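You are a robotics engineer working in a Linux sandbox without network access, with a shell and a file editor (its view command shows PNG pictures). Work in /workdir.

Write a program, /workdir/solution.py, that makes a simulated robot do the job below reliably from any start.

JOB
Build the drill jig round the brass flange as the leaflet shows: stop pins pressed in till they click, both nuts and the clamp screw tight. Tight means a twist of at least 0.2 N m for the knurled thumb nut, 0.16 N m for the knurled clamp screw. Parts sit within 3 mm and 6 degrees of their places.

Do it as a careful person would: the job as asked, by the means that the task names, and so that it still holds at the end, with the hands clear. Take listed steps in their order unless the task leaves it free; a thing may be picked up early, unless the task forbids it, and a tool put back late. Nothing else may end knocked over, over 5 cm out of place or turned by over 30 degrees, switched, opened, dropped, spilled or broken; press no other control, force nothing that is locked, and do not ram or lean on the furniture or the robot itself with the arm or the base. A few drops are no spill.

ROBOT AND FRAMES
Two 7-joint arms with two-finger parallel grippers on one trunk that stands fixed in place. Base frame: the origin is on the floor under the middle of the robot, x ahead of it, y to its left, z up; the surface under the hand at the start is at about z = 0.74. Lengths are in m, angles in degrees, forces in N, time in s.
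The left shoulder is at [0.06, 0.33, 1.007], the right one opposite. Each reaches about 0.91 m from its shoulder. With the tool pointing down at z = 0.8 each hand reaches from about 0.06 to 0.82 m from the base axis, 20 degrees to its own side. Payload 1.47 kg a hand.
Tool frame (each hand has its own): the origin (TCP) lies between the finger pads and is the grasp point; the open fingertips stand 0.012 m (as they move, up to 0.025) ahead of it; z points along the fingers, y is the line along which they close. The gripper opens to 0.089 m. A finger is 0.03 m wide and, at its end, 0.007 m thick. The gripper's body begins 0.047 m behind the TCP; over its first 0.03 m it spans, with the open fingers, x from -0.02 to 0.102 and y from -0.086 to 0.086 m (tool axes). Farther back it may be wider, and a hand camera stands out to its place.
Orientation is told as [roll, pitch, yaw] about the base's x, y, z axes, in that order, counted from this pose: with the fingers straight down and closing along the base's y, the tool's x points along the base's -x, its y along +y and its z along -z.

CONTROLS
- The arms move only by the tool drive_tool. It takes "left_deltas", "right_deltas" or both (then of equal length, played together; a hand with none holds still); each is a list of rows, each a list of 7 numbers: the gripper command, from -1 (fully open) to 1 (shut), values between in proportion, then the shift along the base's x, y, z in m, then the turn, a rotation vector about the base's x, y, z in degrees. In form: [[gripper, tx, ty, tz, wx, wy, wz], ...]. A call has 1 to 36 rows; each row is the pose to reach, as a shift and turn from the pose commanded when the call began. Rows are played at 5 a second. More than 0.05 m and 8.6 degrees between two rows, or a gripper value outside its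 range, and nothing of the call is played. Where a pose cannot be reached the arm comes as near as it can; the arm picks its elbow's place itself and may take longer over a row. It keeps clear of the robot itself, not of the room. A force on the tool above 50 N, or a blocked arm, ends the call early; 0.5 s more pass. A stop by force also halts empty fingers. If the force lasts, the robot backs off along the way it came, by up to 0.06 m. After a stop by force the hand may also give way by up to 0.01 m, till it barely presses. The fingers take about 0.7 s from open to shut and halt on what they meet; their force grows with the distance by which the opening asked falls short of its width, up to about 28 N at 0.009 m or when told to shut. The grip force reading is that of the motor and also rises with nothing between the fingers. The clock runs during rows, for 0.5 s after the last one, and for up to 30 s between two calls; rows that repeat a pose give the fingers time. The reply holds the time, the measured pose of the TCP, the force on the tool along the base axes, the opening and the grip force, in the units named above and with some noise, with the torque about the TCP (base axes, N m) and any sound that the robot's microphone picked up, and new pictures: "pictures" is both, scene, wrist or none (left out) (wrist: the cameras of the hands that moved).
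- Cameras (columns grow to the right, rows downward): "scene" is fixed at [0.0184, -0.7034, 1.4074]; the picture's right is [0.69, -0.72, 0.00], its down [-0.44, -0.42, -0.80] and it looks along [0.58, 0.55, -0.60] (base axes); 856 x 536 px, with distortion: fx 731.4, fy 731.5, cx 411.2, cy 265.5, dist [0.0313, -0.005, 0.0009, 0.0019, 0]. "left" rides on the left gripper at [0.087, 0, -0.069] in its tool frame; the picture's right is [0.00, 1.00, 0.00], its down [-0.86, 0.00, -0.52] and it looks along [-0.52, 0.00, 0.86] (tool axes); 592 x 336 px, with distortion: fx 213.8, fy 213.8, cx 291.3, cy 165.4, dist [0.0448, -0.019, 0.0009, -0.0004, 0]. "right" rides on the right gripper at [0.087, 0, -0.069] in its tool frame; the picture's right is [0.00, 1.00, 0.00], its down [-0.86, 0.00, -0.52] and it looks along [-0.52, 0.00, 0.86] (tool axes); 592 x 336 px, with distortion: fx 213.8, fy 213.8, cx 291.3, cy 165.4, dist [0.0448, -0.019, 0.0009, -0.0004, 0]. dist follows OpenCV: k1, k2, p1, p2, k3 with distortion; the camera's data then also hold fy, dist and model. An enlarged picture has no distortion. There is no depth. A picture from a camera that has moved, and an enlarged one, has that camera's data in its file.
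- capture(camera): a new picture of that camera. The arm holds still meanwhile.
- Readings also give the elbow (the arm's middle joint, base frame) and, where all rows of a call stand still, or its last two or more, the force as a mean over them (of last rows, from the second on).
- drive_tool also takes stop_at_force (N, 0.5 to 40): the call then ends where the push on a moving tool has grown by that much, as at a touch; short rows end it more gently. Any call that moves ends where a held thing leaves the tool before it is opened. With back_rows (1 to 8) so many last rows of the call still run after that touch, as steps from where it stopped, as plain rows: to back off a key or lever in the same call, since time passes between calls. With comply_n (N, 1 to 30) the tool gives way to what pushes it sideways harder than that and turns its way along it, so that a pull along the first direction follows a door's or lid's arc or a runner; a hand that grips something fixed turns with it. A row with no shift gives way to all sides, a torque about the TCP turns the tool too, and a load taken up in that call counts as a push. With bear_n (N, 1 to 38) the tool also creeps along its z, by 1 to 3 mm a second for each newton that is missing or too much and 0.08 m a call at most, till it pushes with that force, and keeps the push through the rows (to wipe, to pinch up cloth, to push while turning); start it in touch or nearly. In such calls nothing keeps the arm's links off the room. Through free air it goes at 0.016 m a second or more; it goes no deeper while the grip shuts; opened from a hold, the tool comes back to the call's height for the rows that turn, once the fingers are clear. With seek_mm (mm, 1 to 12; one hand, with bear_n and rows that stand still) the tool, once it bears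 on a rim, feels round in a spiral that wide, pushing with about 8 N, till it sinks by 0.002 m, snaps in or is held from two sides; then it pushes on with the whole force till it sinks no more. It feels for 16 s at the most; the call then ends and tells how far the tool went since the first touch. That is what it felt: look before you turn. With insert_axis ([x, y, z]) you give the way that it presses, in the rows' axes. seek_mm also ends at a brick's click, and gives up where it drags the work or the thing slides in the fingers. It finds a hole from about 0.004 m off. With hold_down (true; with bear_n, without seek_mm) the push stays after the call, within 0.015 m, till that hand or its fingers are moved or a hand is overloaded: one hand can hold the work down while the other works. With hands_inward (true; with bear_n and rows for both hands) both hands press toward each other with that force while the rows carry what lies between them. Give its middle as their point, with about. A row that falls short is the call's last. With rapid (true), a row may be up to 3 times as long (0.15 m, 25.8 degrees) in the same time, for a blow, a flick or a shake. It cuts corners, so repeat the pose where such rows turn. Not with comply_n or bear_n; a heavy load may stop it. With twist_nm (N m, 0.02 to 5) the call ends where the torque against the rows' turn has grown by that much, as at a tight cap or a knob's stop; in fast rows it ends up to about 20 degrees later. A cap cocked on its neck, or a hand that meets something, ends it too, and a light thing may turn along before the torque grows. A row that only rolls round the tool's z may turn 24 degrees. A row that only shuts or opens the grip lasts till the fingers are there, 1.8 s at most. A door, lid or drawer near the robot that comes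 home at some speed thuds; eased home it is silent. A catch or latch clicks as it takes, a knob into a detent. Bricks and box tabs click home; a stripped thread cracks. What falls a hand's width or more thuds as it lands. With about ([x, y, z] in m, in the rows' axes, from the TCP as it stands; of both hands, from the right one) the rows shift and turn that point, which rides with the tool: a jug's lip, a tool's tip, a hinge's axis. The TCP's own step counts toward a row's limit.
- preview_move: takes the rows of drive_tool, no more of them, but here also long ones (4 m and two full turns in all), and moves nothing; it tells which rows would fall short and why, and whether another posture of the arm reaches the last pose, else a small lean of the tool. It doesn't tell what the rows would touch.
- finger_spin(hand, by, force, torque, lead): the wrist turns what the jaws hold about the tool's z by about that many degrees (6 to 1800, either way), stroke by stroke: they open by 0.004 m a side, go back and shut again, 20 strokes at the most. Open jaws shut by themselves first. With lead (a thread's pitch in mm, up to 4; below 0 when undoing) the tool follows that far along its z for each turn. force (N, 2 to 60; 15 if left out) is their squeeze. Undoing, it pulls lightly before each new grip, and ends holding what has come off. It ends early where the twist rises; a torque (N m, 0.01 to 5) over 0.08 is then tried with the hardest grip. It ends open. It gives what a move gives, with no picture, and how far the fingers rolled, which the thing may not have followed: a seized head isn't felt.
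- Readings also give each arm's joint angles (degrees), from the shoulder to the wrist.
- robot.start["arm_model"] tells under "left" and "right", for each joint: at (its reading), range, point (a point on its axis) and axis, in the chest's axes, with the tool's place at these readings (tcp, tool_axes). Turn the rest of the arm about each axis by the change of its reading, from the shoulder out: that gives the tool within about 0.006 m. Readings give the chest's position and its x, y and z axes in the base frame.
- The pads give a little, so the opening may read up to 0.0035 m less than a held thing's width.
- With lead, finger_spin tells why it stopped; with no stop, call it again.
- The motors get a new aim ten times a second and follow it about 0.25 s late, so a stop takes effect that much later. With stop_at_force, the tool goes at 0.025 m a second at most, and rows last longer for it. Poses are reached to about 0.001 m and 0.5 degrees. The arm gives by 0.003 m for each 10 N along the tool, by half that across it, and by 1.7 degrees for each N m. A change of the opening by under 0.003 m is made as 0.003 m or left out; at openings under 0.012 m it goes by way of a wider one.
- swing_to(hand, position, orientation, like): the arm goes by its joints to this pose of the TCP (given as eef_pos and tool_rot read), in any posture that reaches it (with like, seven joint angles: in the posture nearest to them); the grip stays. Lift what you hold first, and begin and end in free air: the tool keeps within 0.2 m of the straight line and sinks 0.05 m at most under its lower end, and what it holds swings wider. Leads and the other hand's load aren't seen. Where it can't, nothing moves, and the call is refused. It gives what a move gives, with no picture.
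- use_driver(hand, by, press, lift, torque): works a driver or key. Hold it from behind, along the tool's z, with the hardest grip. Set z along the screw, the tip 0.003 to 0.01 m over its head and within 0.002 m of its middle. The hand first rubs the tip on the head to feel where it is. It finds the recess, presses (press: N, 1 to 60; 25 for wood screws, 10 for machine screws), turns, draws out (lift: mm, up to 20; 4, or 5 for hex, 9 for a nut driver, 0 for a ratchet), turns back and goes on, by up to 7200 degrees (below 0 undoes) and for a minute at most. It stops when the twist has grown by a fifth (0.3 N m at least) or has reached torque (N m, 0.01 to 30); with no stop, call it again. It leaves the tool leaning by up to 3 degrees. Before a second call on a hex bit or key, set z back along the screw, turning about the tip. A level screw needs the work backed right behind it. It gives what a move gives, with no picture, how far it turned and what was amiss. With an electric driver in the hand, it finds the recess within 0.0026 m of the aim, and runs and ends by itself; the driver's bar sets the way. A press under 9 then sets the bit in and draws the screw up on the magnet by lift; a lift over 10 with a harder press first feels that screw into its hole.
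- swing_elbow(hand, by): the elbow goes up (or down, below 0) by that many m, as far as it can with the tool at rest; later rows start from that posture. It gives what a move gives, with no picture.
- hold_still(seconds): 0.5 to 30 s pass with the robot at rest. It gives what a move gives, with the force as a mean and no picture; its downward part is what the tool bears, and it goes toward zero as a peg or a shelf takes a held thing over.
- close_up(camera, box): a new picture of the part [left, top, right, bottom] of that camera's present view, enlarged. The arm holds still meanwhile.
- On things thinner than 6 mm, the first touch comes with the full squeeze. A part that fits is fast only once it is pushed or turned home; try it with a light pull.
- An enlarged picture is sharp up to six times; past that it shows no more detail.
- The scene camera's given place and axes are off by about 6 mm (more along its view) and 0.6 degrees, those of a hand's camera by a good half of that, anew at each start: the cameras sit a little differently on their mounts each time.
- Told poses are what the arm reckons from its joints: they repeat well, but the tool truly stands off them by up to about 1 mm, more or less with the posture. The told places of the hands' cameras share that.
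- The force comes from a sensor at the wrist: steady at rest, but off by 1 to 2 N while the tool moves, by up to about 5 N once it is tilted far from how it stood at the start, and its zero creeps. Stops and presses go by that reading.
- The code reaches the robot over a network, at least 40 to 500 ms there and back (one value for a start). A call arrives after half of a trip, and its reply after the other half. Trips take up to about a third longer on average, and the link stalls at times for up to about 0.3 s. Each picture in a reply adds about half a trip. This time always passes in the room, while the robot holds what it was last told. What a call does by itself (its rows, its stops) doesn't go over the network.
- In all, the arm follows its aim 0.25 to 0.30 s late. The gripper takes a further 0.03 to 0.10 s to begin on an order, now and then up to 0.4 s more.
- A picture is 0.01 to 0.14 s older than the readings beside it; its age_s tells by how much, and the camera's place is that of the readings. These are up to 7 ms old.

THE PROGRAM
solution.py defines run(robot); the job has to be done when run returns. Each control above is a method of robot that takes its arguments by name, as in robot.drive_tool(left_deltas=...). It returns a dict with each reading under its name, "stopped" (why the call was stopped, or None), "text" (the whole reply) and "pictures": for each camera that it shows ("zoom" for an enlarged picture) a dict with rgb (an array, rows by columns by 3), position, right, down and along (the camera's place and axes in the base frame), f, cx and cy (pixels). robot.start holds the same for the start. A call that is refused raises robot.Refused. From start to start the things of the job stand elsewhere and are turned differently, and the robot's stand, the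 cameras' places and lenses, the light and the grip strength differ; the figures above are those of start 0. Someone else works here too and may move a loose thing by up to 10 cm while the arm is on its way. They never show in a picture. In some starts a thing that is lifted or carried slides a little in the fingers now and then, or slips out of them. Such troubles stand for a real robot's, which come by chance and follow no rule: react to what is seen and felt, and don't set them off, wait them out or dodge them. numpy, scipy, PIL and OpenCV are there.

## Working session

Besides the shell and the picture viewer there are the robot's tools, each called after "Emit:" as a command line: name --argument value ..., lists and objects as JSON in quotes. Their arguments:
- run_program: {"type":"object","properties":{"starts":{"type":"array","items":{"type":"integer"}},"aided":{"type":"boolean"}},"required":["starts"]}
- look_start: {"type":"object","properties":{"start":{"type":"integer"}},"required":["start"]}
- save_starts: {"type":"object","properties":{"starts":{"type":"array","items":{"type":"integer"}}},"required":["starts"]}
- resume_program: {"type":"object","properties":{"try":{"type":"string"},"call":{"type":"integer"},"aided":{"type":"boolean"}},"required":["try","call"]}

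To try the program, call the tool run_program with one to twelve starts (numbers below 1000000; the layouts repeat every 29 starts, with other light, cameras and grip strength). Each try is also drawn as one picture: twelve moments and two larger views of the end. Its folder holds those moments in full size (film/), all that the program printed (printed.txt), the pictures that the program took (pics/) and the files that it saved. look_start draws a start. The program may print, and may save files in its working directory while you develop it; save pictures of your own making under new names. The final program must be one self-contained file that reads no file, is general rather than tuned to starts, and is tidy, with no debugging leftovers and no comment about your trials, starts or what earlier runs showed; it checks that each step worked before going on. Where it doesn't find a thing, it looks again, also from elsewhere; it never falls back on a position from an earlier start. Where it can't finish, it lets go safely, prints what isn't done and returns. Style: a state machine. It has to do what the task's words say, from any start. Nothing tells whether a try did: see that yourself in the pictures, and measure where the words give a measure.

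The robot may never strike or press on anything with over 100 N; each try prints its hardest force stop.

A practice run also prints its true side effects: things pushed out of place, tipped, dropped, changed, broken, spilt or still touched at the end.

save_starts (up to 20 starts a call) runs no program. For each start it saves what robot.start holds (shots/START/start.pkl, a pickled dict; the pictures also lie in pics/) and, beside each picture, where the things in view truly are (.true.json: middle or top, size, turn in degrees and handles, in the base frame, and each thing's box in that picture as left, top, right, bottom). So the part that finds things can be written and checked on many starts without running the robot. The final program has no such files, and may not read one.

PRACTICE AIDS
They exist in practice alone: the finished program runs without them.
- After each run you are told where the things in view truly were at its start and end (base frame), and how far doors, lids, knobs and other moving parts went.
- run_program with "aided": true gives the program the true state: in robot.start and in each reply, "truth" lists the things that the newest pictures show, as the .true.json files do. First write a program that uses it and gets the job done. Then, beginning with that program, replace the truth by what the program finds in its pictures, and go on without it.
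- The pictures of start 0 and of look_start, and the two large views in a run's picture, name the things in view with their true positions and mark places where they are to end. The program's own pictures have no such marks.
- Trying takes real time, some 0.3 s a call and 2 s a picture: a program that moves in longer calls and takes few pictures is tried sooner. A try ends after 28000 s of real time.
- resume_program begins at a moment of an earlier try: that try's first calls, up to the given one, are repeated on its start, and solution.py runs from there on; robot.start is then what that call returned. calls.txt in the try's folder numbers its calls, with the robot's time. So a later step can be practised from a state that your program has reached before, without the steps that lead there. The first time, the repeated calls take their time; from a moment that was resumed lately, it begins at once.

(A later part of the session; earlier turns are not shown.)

View /workdir/tmp/a.png

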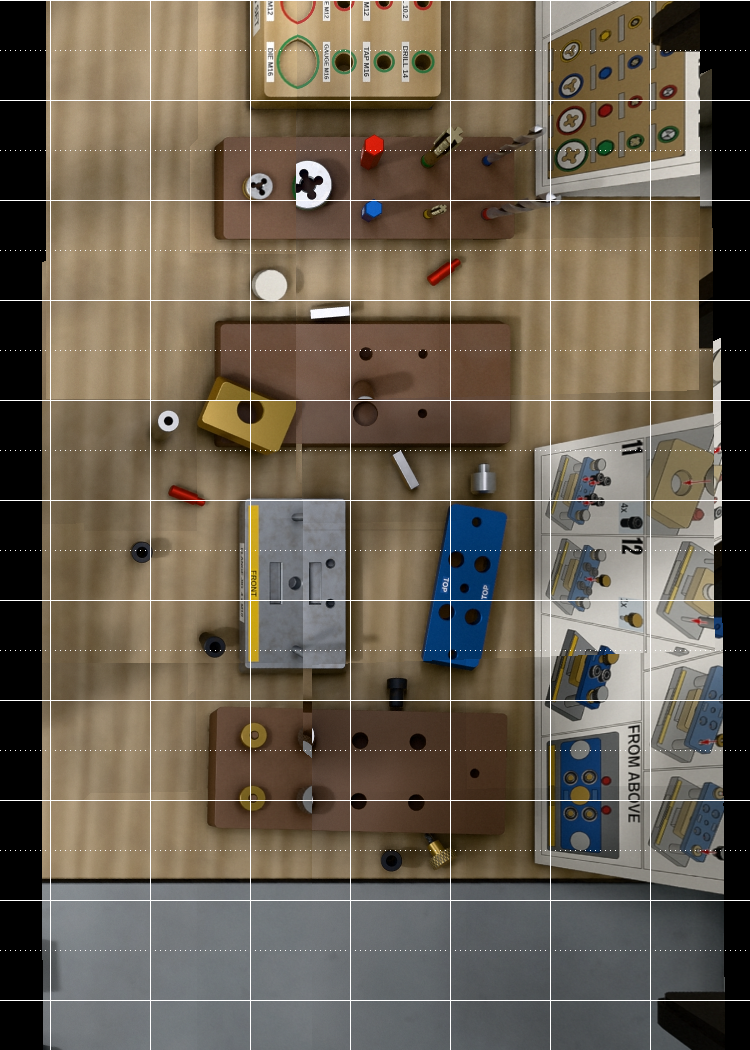

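```bash
cd /workdir; ls -la . src dev runs | head -120; cat dev/oracle0.py dev/harness.py solution.py
```

```text
.:
total 48
drwxr-xr-x  9 agent agent 4096 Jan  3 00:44 .
drwxr-xr-x 22 root  root  4096 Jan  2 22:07 ..
drwxr-xr-x  3 agent agent 4096 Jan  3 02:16 dev
drwxr-xr-x  2 agent agent 4096 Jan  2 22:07 pics
drwxr-xr-x 28 agent agent 4096 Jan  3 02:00 runs
drwxr-xr-x 34 agent agent 4096 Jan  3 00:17 shots
-rw-r--r--  1 agent agent  107 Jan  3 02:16 solution.py
drwxr-xr-x  2 agent agent 4096 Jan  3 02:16 src
drwxr-xr-x  3 agent agent 4096 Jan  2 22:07 start0
drwxr-xr-x  2 agent agent 4096 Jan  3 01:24 tmp

dev:
total 96
drwxr-xr-x 3 agent agent 4096 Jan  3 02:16 .
drwxr-xr-x 9 agent agent 4096 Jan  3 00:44 ..
drwxr-xr-x 2 agent agent 4096 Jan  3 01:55 __pycache__
-rw-r--r-- 1 agent agent 2063 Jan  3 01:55 ex.py
-rw-r--r-- 1 agent agent 2846 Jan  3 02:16 harness.py
-rw-r--r-- 1 agent agent  620 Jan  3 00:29 kin0.py
-rw-r--r-- 1 agent agent 1973 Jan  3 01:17 lib.py
-rw-r--r-- 1 agent agent  704 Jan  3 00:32 load.py
-rw-r--r-- 1 agent agent 1322 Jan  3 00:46 m_base.py
-rw-r--r-- 1 agent agent 1586 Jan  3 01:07 m_cal.py
-rw-r--r-- 1 agent agent 1200 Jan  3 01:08 m_fing.py
-rw-r--r-- 1 agent agent 1534 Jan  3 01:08 m_fing2.py
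-rw-r--r-- 1 agent agent 1088 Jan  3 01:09 m_hand.py
-rw-r--r-- 1 agent agent 3581 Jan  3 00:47 m_parts.py
-rw-r--r-- 1 agent agent 4002 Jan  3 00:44 measure.py
-rw-r--r-- 1 agent agent  525 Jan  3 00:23 mont.py
-rw-r--r-- 1 agent agent 1531 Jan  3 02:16 oracle0.py
-rw-r--r-- 1 agent agent  949 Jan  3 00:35 survey0.py
-rw-r--r-- 1 agent agent 1507 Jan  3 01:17 survey1.py
-rw-r--r-- 1 agent agent  656 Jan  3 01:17 t_cal.py
-rw-r--r-- 1 agent agent  660 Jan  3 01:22 t_ik.py
-rw-r--r-- 1 agent agent  634 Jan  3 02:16 t_or.py
-rw-r--r-- 1 agent agent 1240 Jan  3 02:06 t_plan.py
-rw-r--r-- 1 agent agent 1984 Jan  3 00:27 x.py

runs:
total 112
drwxr-xr-x 28 agent agent 4096 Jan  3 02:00 .
drwxr-xr-x  9 agent agent 4096 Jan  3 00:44 ..
drwxr-xr-x  3 agent agent 4096 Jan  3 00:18 003_start1
drwxr-xr-x  4 agent agent 4096 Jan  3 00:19 004_start0
drwxr-xr-x  4 agent agent 4096 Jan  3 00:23 005_start0
drwxr-xr-x  4 agent agent 4096 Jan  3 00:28 006_start0
drwxr-xr-x  4 agent agent 4096 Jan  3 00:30 007_start0
drwxr-xr-x  4 agent agent 4096 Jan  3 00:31 007_start1
drwxr-xr-x  4 agent agent 4096 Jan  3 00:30 007_start2
drwxr-xr-x  4 agent agent 4096 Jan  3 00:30 007_start3
drwxr-xr-x  4 agent agent 4096 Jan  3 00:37 008_start0
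drwxr-xr-x  4 agent agent 4096 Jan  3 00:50 009_start0
drwxr-xr-x  4 agent agent 4096 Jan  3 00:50 009_start10
drwxr-xr-x  4 agent agent 4096 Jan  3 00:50 009_start11
drwxr-xr-x  4 agent agent 4096 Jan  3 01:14 010_start0
drwxr-xr-x  4 agent agent 4096 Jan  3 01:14 010_start1
drwxr-xr-x  4 agent agent 4096 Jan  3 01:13 010_start2
drwxr-xr-x  4 agent agent 4096 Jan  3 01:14 010_start3
drwxr-xr-x  4 agent agent 4096 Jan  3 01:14 010_start4
drwxr-xr-x  4 agent agent 4096 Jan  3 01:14 010_start5
drwxr-xr-x  4 agent agent 4096 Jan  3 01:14 010_start6
drwxr-xr-x  4 agent agent 4096 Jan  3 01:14 010_start7
drwxr-xr-x  4 agent agent 4096 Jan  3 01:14 010_start8
drwxr-xr-x  4 agent agent 4096 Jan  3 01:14 010_start9
drwxr-xr-x  4 agent agent 4096 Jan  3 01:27 011_start0
drwxr-xr-x  3 agent agent 4096 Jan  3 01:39 012_start0
drwxr-xr-x  4 agent agent 4096 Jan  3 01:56 013_start0
drwxr-xr-x  4 agent agent 4096 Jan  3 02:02 014_start0

src:
total 84
drwxr-xr-x 2 agent agent  4096 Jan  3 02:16 .
drwxr-xr-x 9 agent agent  4096 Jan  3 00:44 ..
-rw-r--r-- 1 agent agent   213 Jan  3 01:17 00_head.py
-rw-r--r-- 1 agent agent 11405 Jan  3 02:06 10_geometry.py
-rw-r--r-- 1 agent agent  4544 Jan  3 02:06 15_shapes.py
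-rw-r--r-- 1 agent agent  9667 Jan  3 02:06 20_vision.py
-rw-r--r-- 1 agent agent  7855 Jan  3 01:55 40_arm.py
-rw-r--r-- 1 agent agent 13783 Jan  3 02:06 50_plan.py
-rw-r--r-- 1 agent agent 15224 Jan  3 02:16 60_job.py
from harness import *
from ex import lying
def box(c,half,h,yaw=0): return Thing('fixture',flat_pose([*c,0.74],yaw),Shape().block((0,0),half,0,h).packed())
def first(job):
    job.swing_home(job.left);job.swing_home(job.right);R,L=job.right,job.left
    base=Thing('base',flat_pose([0.545,-0.233,0.74],-90));V=[]
    for y in(75,150,225,300):
        job.travel(R,facing_down([0.545,-0.233,0.885],y));V.append(R.zoom(base.skin,0.01))
    base=calibrate(base,V,[6,5,4,3,2,1.5,1,0.7],True);job.park(R);V=[]
    for y in(30,70):
        job.travel(L,facing_down([0.46,-0.1,0.93],y));V.append(L.zoom(base.skin,0.01))
    calibrate(base,V,[6,5,4,3,2,1.5,1,0.7],False);job.base=base
    U=lambda k,x,y,z=0.74,yaw=0:Thing(k,flat_pose([x,y,z],yaw))
    job.loose=[U('bar',.579,.038,yaw=-175),U('bar',.656,-.119,yaw=-62),U('pillar',.611,-.039,.758),U('pillar',.413,-.077),U('washer',.496,-.388,.772),U('washer',.494,-.448,.772),
      lying([.735,-.128,.752],-90,'spigot'),U('flange',.493,-.065,.758,-23),U('pad',.523,.065),stood_on(lying([.647,-.341,.749],90,'bush',80),.74),U('bush',.39,-.201),U('bush',.64,-.509),U('bush',.461,-.294),U('plate',.712,-.237,.756,-100),
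      lying([.44,-.145,.746],158,'pin'),lying([.697,.079,.746],36,'pin'),U('nut',.553,-.389,.7634),U('nut',.551,-.449,.7634),stood_on(lying([0.68,-0.497,0.754],-45,'screw',68.4),.74)]
    job.fixtures=[box((.6,-.42),(135,58),18),box((.61,-.035),(140,45),18),box((.712,-.237),(60,22),16,-100),box((.86,-.25),(50,200),60),box((.65,.23),(150,60),90)]
    return job.choose
# runs the production modules with logging; state is pickled at each state change so that runs can be resumed
import lib
from lib import *
import pickle,traceback
class Dev:
    n=0;job=None
def fmt(a):
    if isinstance(a,np.ndarray):
        if a.shape==(6,): return str(np.r_[a[:3]*1000,np.degrees(a[3:])].round(1).tolist())
        if np.abs(a).max()<0.03: return str((a*1000).round(1).tolist())+'mm'
        return str(a.round(4 if np.abs(a).max()<1.3 and a.shape==(3,) and a[2]>0.7 else 2).tolist())
    if isinstance(a,(float,np.floating)): return '%.1fmm'%(a*1000) if abs(a)<0.08 else '%.2f'%a
    return str(a)
def log(*a,view=None,things=()):
    tag=''
    if view is not None:
        tag='o%03d'%Dev.n;Image.fromarray(overlay(view,things,blockers=things,gamma=0.7)).save(tag+'.jpg',quality=90);Dev.n+=1
    print('  ',*[fmt(x) for x in a],tag)
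lib.log=log
class Spy:
    def __init__(s,robot): s.r=robot;s.start=robot.start;s.Refused=robot.Refused;s.n=0;s.f=open('moves.txt','w',buffering=1)
    def __getattr__(s,name):
        def f(**k):
            r=getattr(s.r,name)(**k);s.n+=1
            h='left' if 'left_deltas' in k or k.get('hand')=='left' or k.get('camera')=='left' else 'right'
            extra=[l for l in r['text'].split('\n') if not l.startswith(('left_','right_','chest','clock','left joints','right joints'))]
            if name=='close_up': s.f.write(f'{s.n} close_up {h}\n');return r
            s.f.write(f"{s.n} {name} {h} {len(k.get(h+'_deltas',[]))} { {a:b for a,b in k.items() if 'deltas' not in a and a not in('pictures','like')} } "+(' '.join(str(r[h+x]) for x in('_eef_pos','_tool_rot','_ft_force','_moment','_gripper_width','_joint angles'))+f" t={r['clock']}" if 'clock' in r and h+'_eef_pos' in r else '')+f' {extra}\n')
            if any('heard' in l for l in extra): print('   !',s.n,[l for l in extra if 'heard' in l])
            return r
        return f
def drive(robot,first=None,resume=None,stop=None):
    sys.stdout=open('log.txt','w',buffering=1)
    spy=Spy(robot)
    if resume:
        job,name,spy.n=pickle.load(open(resume,'rb'));job.rig.robot=spy;state=getattr(job,name)
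    else:
        job=lib.Job(spy);state=first(job) if first else job.survey
    os.makedirs('st',exist_ok=True)
    try:
        while state:
            print(state.__name__,spy.n,'t=%.0f'%job.rig.reading['clock'],job.todo[0].name if job.todo else '')
            job.rig.robot=None;rd=job.rig.reading;job.rig.reading={k:v for k,v in rd.items() if k!='pictures'}
            pickle.dump((job,state.__name__,spy.n),open(f'st/{spy.n}.pkl','wb'));job.rig.robot=spy
            if stop and stop(job,state): break
            state=job.step(state) if hasattr(job,'step') else state()
    except Exception: traceback.print_exc(file=sys.stdout)
    print('end',spy.n,'cpu %.0f'%time.process_time())
    return job
import sys; sys.path.insert(0,'/workdir/dev')
from oracle0 import *
def run(robot):
    drive(robot,first)
```

```bash
cd /workdir; cat src/00_head.py src/10_geometry.py src/15_shapes.py
```

```text
"""Builds the drill jig round the brass flange, in the order of the leaflet."""

import functools
import itertools

import cv2
import numpy as np
from scipy.spatial.transform import Rotation

cv2.setNumThreads(1)

# ---------------------------------------------------------------- poses and solids

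MM = 0.001
UP = np.array([0.0, 0.0, 1.0])


def unit(v):
    v = np.asarray(v, float)
    return v / max(np.linalg.norm(v), 1e-12)


def turn(axis, degrees):
    return cv2.Rodrigues(unit(axis) * np.radians(degrees))[0]


def rotvec(rotation):
    return Rotation.from_matrix(rotation).as_rotvec()


def pose(position=(0, 0, 0), rotation=None):
    out = np.eye(4)
    out[:3, 3] = position
    if rotation is not None:
        out[:3, :3] = rotation
    return out


def flat_pose(position, yaw):
    return pose(position, turn(UP, yaw))


def inverse(T):
    return pose(-T[:3, :3].T @ T[:3, 3], T[:3, :3].T)


def apply(T, points):
    return np.asarray(points) @ T[:3, :3].T + T[:3, 3]


def shifted(T, shift):
    return pose(T[:3, 3] + shift, T[:3, :3])


def nudged(T, twist, about):
    """T turned by the rotation vector twist[3:] about a point, then shifted by twist[:3]."""
    R = cv2.Rodrigues(np.asarray(twist[3:], float))[0]
    return pose(R @ (T[:3, 3] - about) + about + twist[:3], R @ T[:3, :3])


def angle(a, b):
    return float(np.degrees(np.arccos(np.clip(unit(a) @ unit(b), -1, 1))))


def yaw_of(T):
    return float(np.degrees(np.arctan2(T[1, 0], T[0, 0])))


def wrapped(degrees, period=360.0):
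    return (degrees + period / 2) % period - period / 2


def frame(z, x):
    """The rotation with this z axis whose x axis lies nearest to x."""
    z = unit(z)
    y = np.cross(z, x)
    y = unit(y if np.linalg.norm(y) > 1e-6 else np.cross(z, [0.3, 0.9, 0.1]))
    return np.column_stack([np.cross(y, z), y, z])


class Solid:
    """An upright cylinder (half = 0, 0) or a box with rounded corners, in its shape's frame."""

    def __init__(self, at, half, radius, low, high):
        self.at, self.half = np.array(at, float), np.array(half, float)
        self.radius, self.low, self.high = radius, low, high

    def skin(self, step):
        """Points that cover the solid, about a step apart."""
        cores, normals, _ = contour(self.half, self.radius, step, max(1, int(1.6 * self.radius / step)))
        ring = cores + self.radius * normals
        levels = np.linspace(self.low, self.high, int((self.high - self.low) / step) + 2)
        layers = [(ring, z) for z in levels]
        for scale in np.arange(0, 1, step / (self.half.min() + self.radius)):
            layers += [(ring[::2] * scale, self.low), (ring[::2] * scale, self.high)]
        return np.vstack([np.column_stack([xy + self.at, np.full(len(xy), z)]) for xy, z in layers])

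    def entry(self, origin, rays, grow=0.0):
        """Where origin + t * ray first enters the solid; infinite for a miss."""
        rays = np.where(np.abs(rays) < 1e-12, 1e-12, rays)
        o = origin[:2] - self.at
        a, b = (self.low - grow - origin[2]) / rays[:, 2], (self.high + grow - origin[2]) / rays[:, 2]
        near, far = np.minimum(a, b), np.maximum(a, b)
        if self.half.any():
            half = self.half + self.radius + grow
            a, b = (-half - o) / rays[:, :2], (half - o) / rays[:, :2]
            near, far = np.maximum(near, np.minimum(a, b).max(1)), np.minimum(far, np.maximum(a, b).min(1))
        else:
            square = (rays[:, :2] ** 2).sum(1)
            middle = -(rays[:, :2] @ o) / square
            spread = middle ** 2 - (o @ o - (self.radius + grow) ** 2) / square
            root = np.sqrt(np.maximum(spread, 0))
            near = np.maximum(near, middle - root)
            far = np.where(spread > 0, np.minimum(far, middle + root), -np.inf)
        return np.where((near < far) & (near > 0), near, np.inf)


def contour(half, radius, step, arc):
    """Points round a rounded rectangle: their cores, their outward normals and the lengths they stand for."""
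    cores, normals, lengths = [], [], []
    for quarter, signs in enumerate([(1, 1), (-1, 1), (-1, -1), (1, -1)]):
        corner = np.array(half, float) * signs
        for a in (quarter + (np.arange(arc) + 0.5) / arc) * np.pi / 2:
            cores.append(corner)
            normals.append((np.cos(a), np.sin(a)))
            lengths.append(radius * np.pi / 2 / arc)
        a = (quarter + 1) * np.pi / 2
        span = 2 * half[quarter % 2]
        count = int(np.ceil(span / step))
        for k in range(count):
            cores.append(corner + np.array([-np.sin(a), np.cos(a)]) * span * (k + 0.5) / count)
            normals.append((np.cos(a), np.sin(a)))
            lengths.append(span / count)
    return np.array(cores), np.array(normals), np.array(lengths)


class Shape:
    """A thing's edges, as sample points with the faces on both sides, and the solids that fill it.

    It is described in mm, with z up from the middle of its foot.
    """

    def __init__(self, step=2.0):
        self.step, self.solids, self.rows = step, [], []

    def add_edge(self, points, tangents, face_a, face_b, smooth):
        count = len(points)
        columns = [np.broadcast_to(v, (count, 3)) for v in (np.asarray(points) * MM, tangents, face_a, face_b)]
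        self.rows.append(np.column_stack(columns + [np.full(count, float(smooth))]))

    def add_ring(self, radius, z, below, above, half=(0, 0), at=(0, 0)):
        """A level edge between two faces, each given by its normal as (outward, upward)."""
        cores, normals, lengths = contour(half, radius, self.step, max(3, int(1.6 * radius / self.step)))
        keep = lengths > 0.25 * self.step if any(half) else lengths > 0
        cores, normals = cores[keep], normals[keep]
        ones = np.ones((len(cores), 1))
        self.add_edge(np.hstack([cores + at + radius * normals, z * ones]),
                      np.hstack([-normals[:, 1:], normals[:, :1], 0 * ones]),
                      np.hstack([below[0] * normals, below[1] * ones]),
                      np.hstack([above[0] * normals, above[1] * ones]), False)

    def body(self, profile, half=(0, 0), at=(0, 0), foot=True):
        """A body swept from (radius, z) corners, listed upward, round a point or round a rectangle."""
        corners = np.array(profile, float)
        steps = np.diff(corners, axis=0)
        faces = [(0, -1)] + [unit((dz, -dr)) for dr, dz in steps] + [(0, 1)]
        for k, (radius, z) in enumerate(corners):
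            if foot or k:
                self.add_ring(radius, z, faces[k], faces[k + 1], half, at)
        for k, (dr, dz) in enumerate(steps):
            if dz > 0:
                radius = corners[k:k + 2, 0].min()
                self.solids.append(Solid(np.array(at) * MM, np.array(half) * MM, radius * MM,
                                         corners[k, 1] * MM, corners[k + 1, 1] * MM))
            if dz > 2.5:
                self.add_flank(corners[k], corners[k + 1], faces[k + 1], half, at)
        return self

    def add_flank(self, low, high, face, half, at):
        """The lines along a side, of which a view shows those that form its outline."""
        sharp = low[0] < 1.0
        arc = 1 if sharp else 6 if any(half) else 24
        count = int(np.ceil((high[1] - low[1]) / self.step))
        radius, z = (low + np.outer((np.arange(count) + 0.5) / count, high - low)).T
        slope = unit(high - low)
        for k in range(4 * arc):
            before, a, after = (k + np.array([0, 0.5, 1])) * np.pi / 2 / arc
            out = np.array([np.cos(a), np.sin(a)])
            points = np.column_stack([np.array(half) * np.sign(out) + at + np.outer(radius, out), z])
            sides = [(face[0] * np.cos(b), face[0] * np.sin(b), face[1]) for b in (before, after)]
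            self.add_edge(points, (*(slope[0] * out), slope[1]), *sides, not sharp)

    def mark(self, radius, z, half=(0, 0), at=(0, 0), facing=1):
        """The rim of a hole or a label on a level face."""
        self.add_ring(radius, z, (0, facing), (0, facing), half, at)
        return self

    def hole(self, radius, chamfer, z, half=(0, 0), at=(0, 0)):
        """Both rims of a chamfered hole in a top face."""
        self.add_ring(radius, z - chamfer, (-1, 0), (-0.75, 0.66), half, at)
        return self.mark(radius + chamfer, z, half, at)

    def block(self, at, half, low, high, radius=0.0):
        """A solid without edges to look for."""
        self.solids.append(Solid(np.array(at) * MM, np.array(half) * MM, radius * MM, low * MM, high * MM))
        return self

    def packed(self):
        self.table = np.array([[*s.at, *s.half, s.radius, s.low, s.high] for s in self.solids]).T[:, :, None]
        x, y, half_x, half_y, radius, low, high = self.table
        self.low = np.array([(x - half_x - radius).min(), (y - half_y - radius).min(), low.min()])
        self.high = np.array([(x + half_x + radius).max(), (y + half_y + radius).max(), high.max()])
        self.middle = (self.low + self.high) / 2
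        self.reach = float(np.linalg.norm(self.high - self.middle))
        self.round = not self.table[:4].any()
        return self

    def done(self):
        self.packed()
        self.skin = np.vstack([solid.skin(2 * self.step * MM) for solid in self.solids])
        rows = np.vstack(self.rows)
        self.points, self.tangents, self.face_a, self.face_b = (rows[:, k:k + 3] for k in (0, 3, 6, 9))
        self.smooth = rows[:, 12] > 0
        self.sunk = np.maximum(-self.distance(self.points), 0)
        return self

    def distance(self, points):
        x, y, half_x, half_y, radius, low, high = self.table
        qx, qy = np.abs(points[:, 0] - x) - half_x, np.abs(points[:, 1] - y) - half_y
        side = np.hypot(np.maximum(qx, 0), np.maximum(qy, 0)) + np.minimum(np.maximum(qx, qy), 0) - radius
        cap = np.maximum(low - points[:, 2], points[:, 2] - high)
        return (np.hypot(np.maximum(side, 0), np.maximum(cap, 0)) + np.minimum(np.maximum(side, cap), 0)).min(0)

    def entry(self, origin, rays, grow=0.0):
        return np.min([solid.entry(origin, rays, grow) for solid in self.solids], axis=0)

    def seen_from(self, eye):
        """The indices of the edge samples that show from a point in the shape's frame."""
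        rays = self.points - eye
        a, b = (rays * self.face_a).sum(1) < 0, (rays * self.face_b).sum(1) < 0
        index = np.flatnonzero(np.where(self.smooth, a != b, a | b))
        allowance = 2.5 * self.sunk[index] / np.linalg.norm(rays[index], axis=1)
        return index[self.entry(eye, rays[index], -0.3 * MM) + allowance > 1]


class Thing:
    """A shape somewhere in the room."""

    def __init__(self, kind, T, shape=None, score=0.0):
        self.kind, self.T, self.score = kind, np.array(T), score
        self.shape = shape or SHAPES[kind]

    @property
    def middle(self):
        return apply(self.T, self.shape.middle)

    @property
    def axis(self):
        return self.T[:3, 2]

    def at(self, T):
        return Thing(self.kind, T, self.shape, self.score)

    @property
    def skin(self):
        return apply(self.T, self.shape.skin)

    def gap(self, points, enough):
        """The least distance of the points from the thing, or `enough` if it is larger."""
        local = apply(inverse(self.T), points)
        local = local[((local > self.shape.low - enough) & (local < self.shape.high + enough)).all(1)]
        return min(enough, self.shape.distance(local).min()) if len(local) else enough

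    def entry(self, origin, rays, grow=0.0):
        return self.shape.entry(apply(inverse(self.T), origin), rays @ self.T[:3, :3], grow)

# ---------------------------------------------------------------- the kit and the hand

TABLE = 0.74
FULL_OPENING = 0.089


def base_shape():
    shape = Shape().body([(4.5, 0), (4.5, 17.6), (4.1, 18)], (80.5, 45.5))
    shape.mark(0, 18.3, (78, 4.85), (0, -42)).hole(6.3, 0.8, 18)
    for side in (-1, 1):
        shape.hole(0, 0.8, 18, (20.5, 5.5), (0, 19.55 * side)).hole(4.15, 0.8, 18, at=(20 * side, 34.9))
        shape.body([(4, 18), (4, 72)], at=(66 * side, 0), foot=False).mark(3, 80, at=(66 * side, 0))
        shape.block((66 * side, 0), (0, 0), 72, 80, radius=3.9)
    return shape.done()


def plate_shape():
    shape = Shape().body([(5, 0), (5, 10)], (75, 23)).hole(4.2, 0.8, 10)
    for side in (-1, 1):
        shape.hole(4.5, 0.8, 10, at=(66 * side, 0))
        shape.hole(7.8, 0.8, 10, at=(26 * side, 13)).hole(7.8, 0.8, 10, at=(26 * side, -13))
    return shape.done()


def turned(profile, bore=0.0):
    shape = Shape(1.0).body(profile)
    if bore:
        shape.mark(bore, profile[-1][1]).mark(bore, 0, facing=-1)
    return shape.done()


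SHAPES = {
    'base': base_shape(),
    'bar': Shape(1.0).body([(0.3, 0), (0.3, 16)], (19.7, 4.7)).done(),
    'spigot': turned([(4.9, 0), (5.9, 1), (5.9, 10), (12, 10), (12, 27.5), (9.5, 30)]),
    'pin': turned([(2.9, 0), (3.9, 1), (3.9, 10), (6, 10), (6, 36.5), (4.5, 38)]),
    'flange': Shape().body([(5, 0), (5, 15.5), (4.5, 16)], (35, 23)).hole(12.5, 1, 16).done(),
    'pad': turned([(12, 0), (12, 5), (15.5, 5), (15.5, 13), (14.5, 14)]),
    'pillar': turned([(10, 0), (10, 39.6), (9.6, 40)], 4.3),
    'plate': plate_shape(),
    'washer': turned([(12, 0), (12, 4)], 4.4),
    'nut': turned([(8, 0), (8, 10), (14, 10), (14, 20)]),
    'bush': turned([(6.2, 0), (7.5, 1.3), (7.5, 18), (10.5, 18), (10.5, 27.2), (9.7, 28)], 5.5),
    'screw': turned([(2.8, 0), (4, 1.5), (4, 11), (7, 11), (7, 24.3), (14, 24.3), (14, 34.5)]),
}


def fingertip(opening):
    """How far the fingertips stand ahead of the TCP; they swing on links of 55 mm."""
    return np.sqrt(0.055 ** 2 - (opening / 2 - 0.009) ** 2) - 0.030


@functools.lru_cache(maxsize=None)
def hand_of_opening(millimetres):
    pad, tip = millimetres / 2, fingertip(millimetres * MM) / MM
    shape = Shape()
    for side in (-1, 1):
        for half_x, inner, outer, root, end in [(16.3, 0, 7, 40, 0), (6.5, 7, 12.5, 40, 9.5), (14, 3, 17, 46, 40),
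                                                (14, 0, 23, 53, 46), (14, -4, 32, 61, 53), (8, -8, 44, 84, 61)]:
            shape.block((0, side * (pad + (inner + outer) / 2)), (half_x, (outer - inner) / 2), tip - root, tip - end)
    shape.block((0, 0), (14, 42), -75, -48, radius=10).block((0, 0), (14, 34), -150, -75, radius=20)
    shape.block((-42, 0), (13, 22), -130, -78).block((92, 0), (20, 16), -100, -64).block((55, 0), (25, 6), -125, -90)
    shape.block((0, 0), (0, 0), -280, -150, radius=48)
    shape.skin = np.vstack([solid.skin(3 * MM if solid.high > -0.04 else 9 * MM) for solid in shape.solids])
    return shape.packed()


def hand_at(tool, opening):
    return Thing('hand', tool, hand_of_opening(int(round(opening / MM))))


# How each kind can rest on a level surface: the turns (axis, degrees) from standing upright.
X_AXIS, Y_AXIS = (1, 0, 0), (0, 1, 0)
RESTS = {
    'base': [(UP, 0)],
    'bar': [(UP, 0), (X_AXIS, 90), (Y_AXIS, 90)],
    'spigot': [(UP, 0), (Y_AXIS, 90), (Y_AXIS, 180)],
    'pin': [(Y_AXIS, 90), (UP, 0), (Y_AXIS, 180)],
    'flange': [(UP, 0), (X_AXIS, 90)],
    'pad': [(UP, 0), (Y_AXIS, 180)],
    'pillar': [(UP, 0), (Y_AXIS, 90)],
    'plate': [(UP, 0)],
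    'washer': [(UP, 0)],
    'nut': [(UP, 0), (Y_AXIS, 180), (Y_AXIS, 59)],
    'bush': [(UP, 0), (Y_AXIS, 80), (Y_AXIS, 180)],
    'screw': [(Y_AXIS, 68.4), (Y_AXIS, 180)],
}


def stood_on(thing, level):
    return thing.at(shifted(thing.T, (level - thing.skin[:, 2].min()) * UP))


def resting(part, place, level, yaw):
    """The part laid on a level surface in the rest that is nearest to how it lies now, then turned by a yaw."""
    up = part.T[2, :3]
    rests = [turn(*rest)[2] for rest in RESTS[part.kind]]
    if part.shape.round:
        rests = [np.array([*(np.hypot(*rest[:2]) * unit(up[:2] + 1e-9)), rest[2]]) for rest in rests]
    if part.kind in ('bar', 'flange'):
        rests += [-rest for rest in rests]
    rest = part.T[:3, :3] @ max(rests, key=lambda rest: rest @ up)
    R = turn(UP, yaw) @ turn(np.cross(rest, UP), angle(rest, UP)) @ part.T[:3, :3]
    return stood_on(part.at(pose((*place, 0) - R @ part.shape.middle, R)), level)
```

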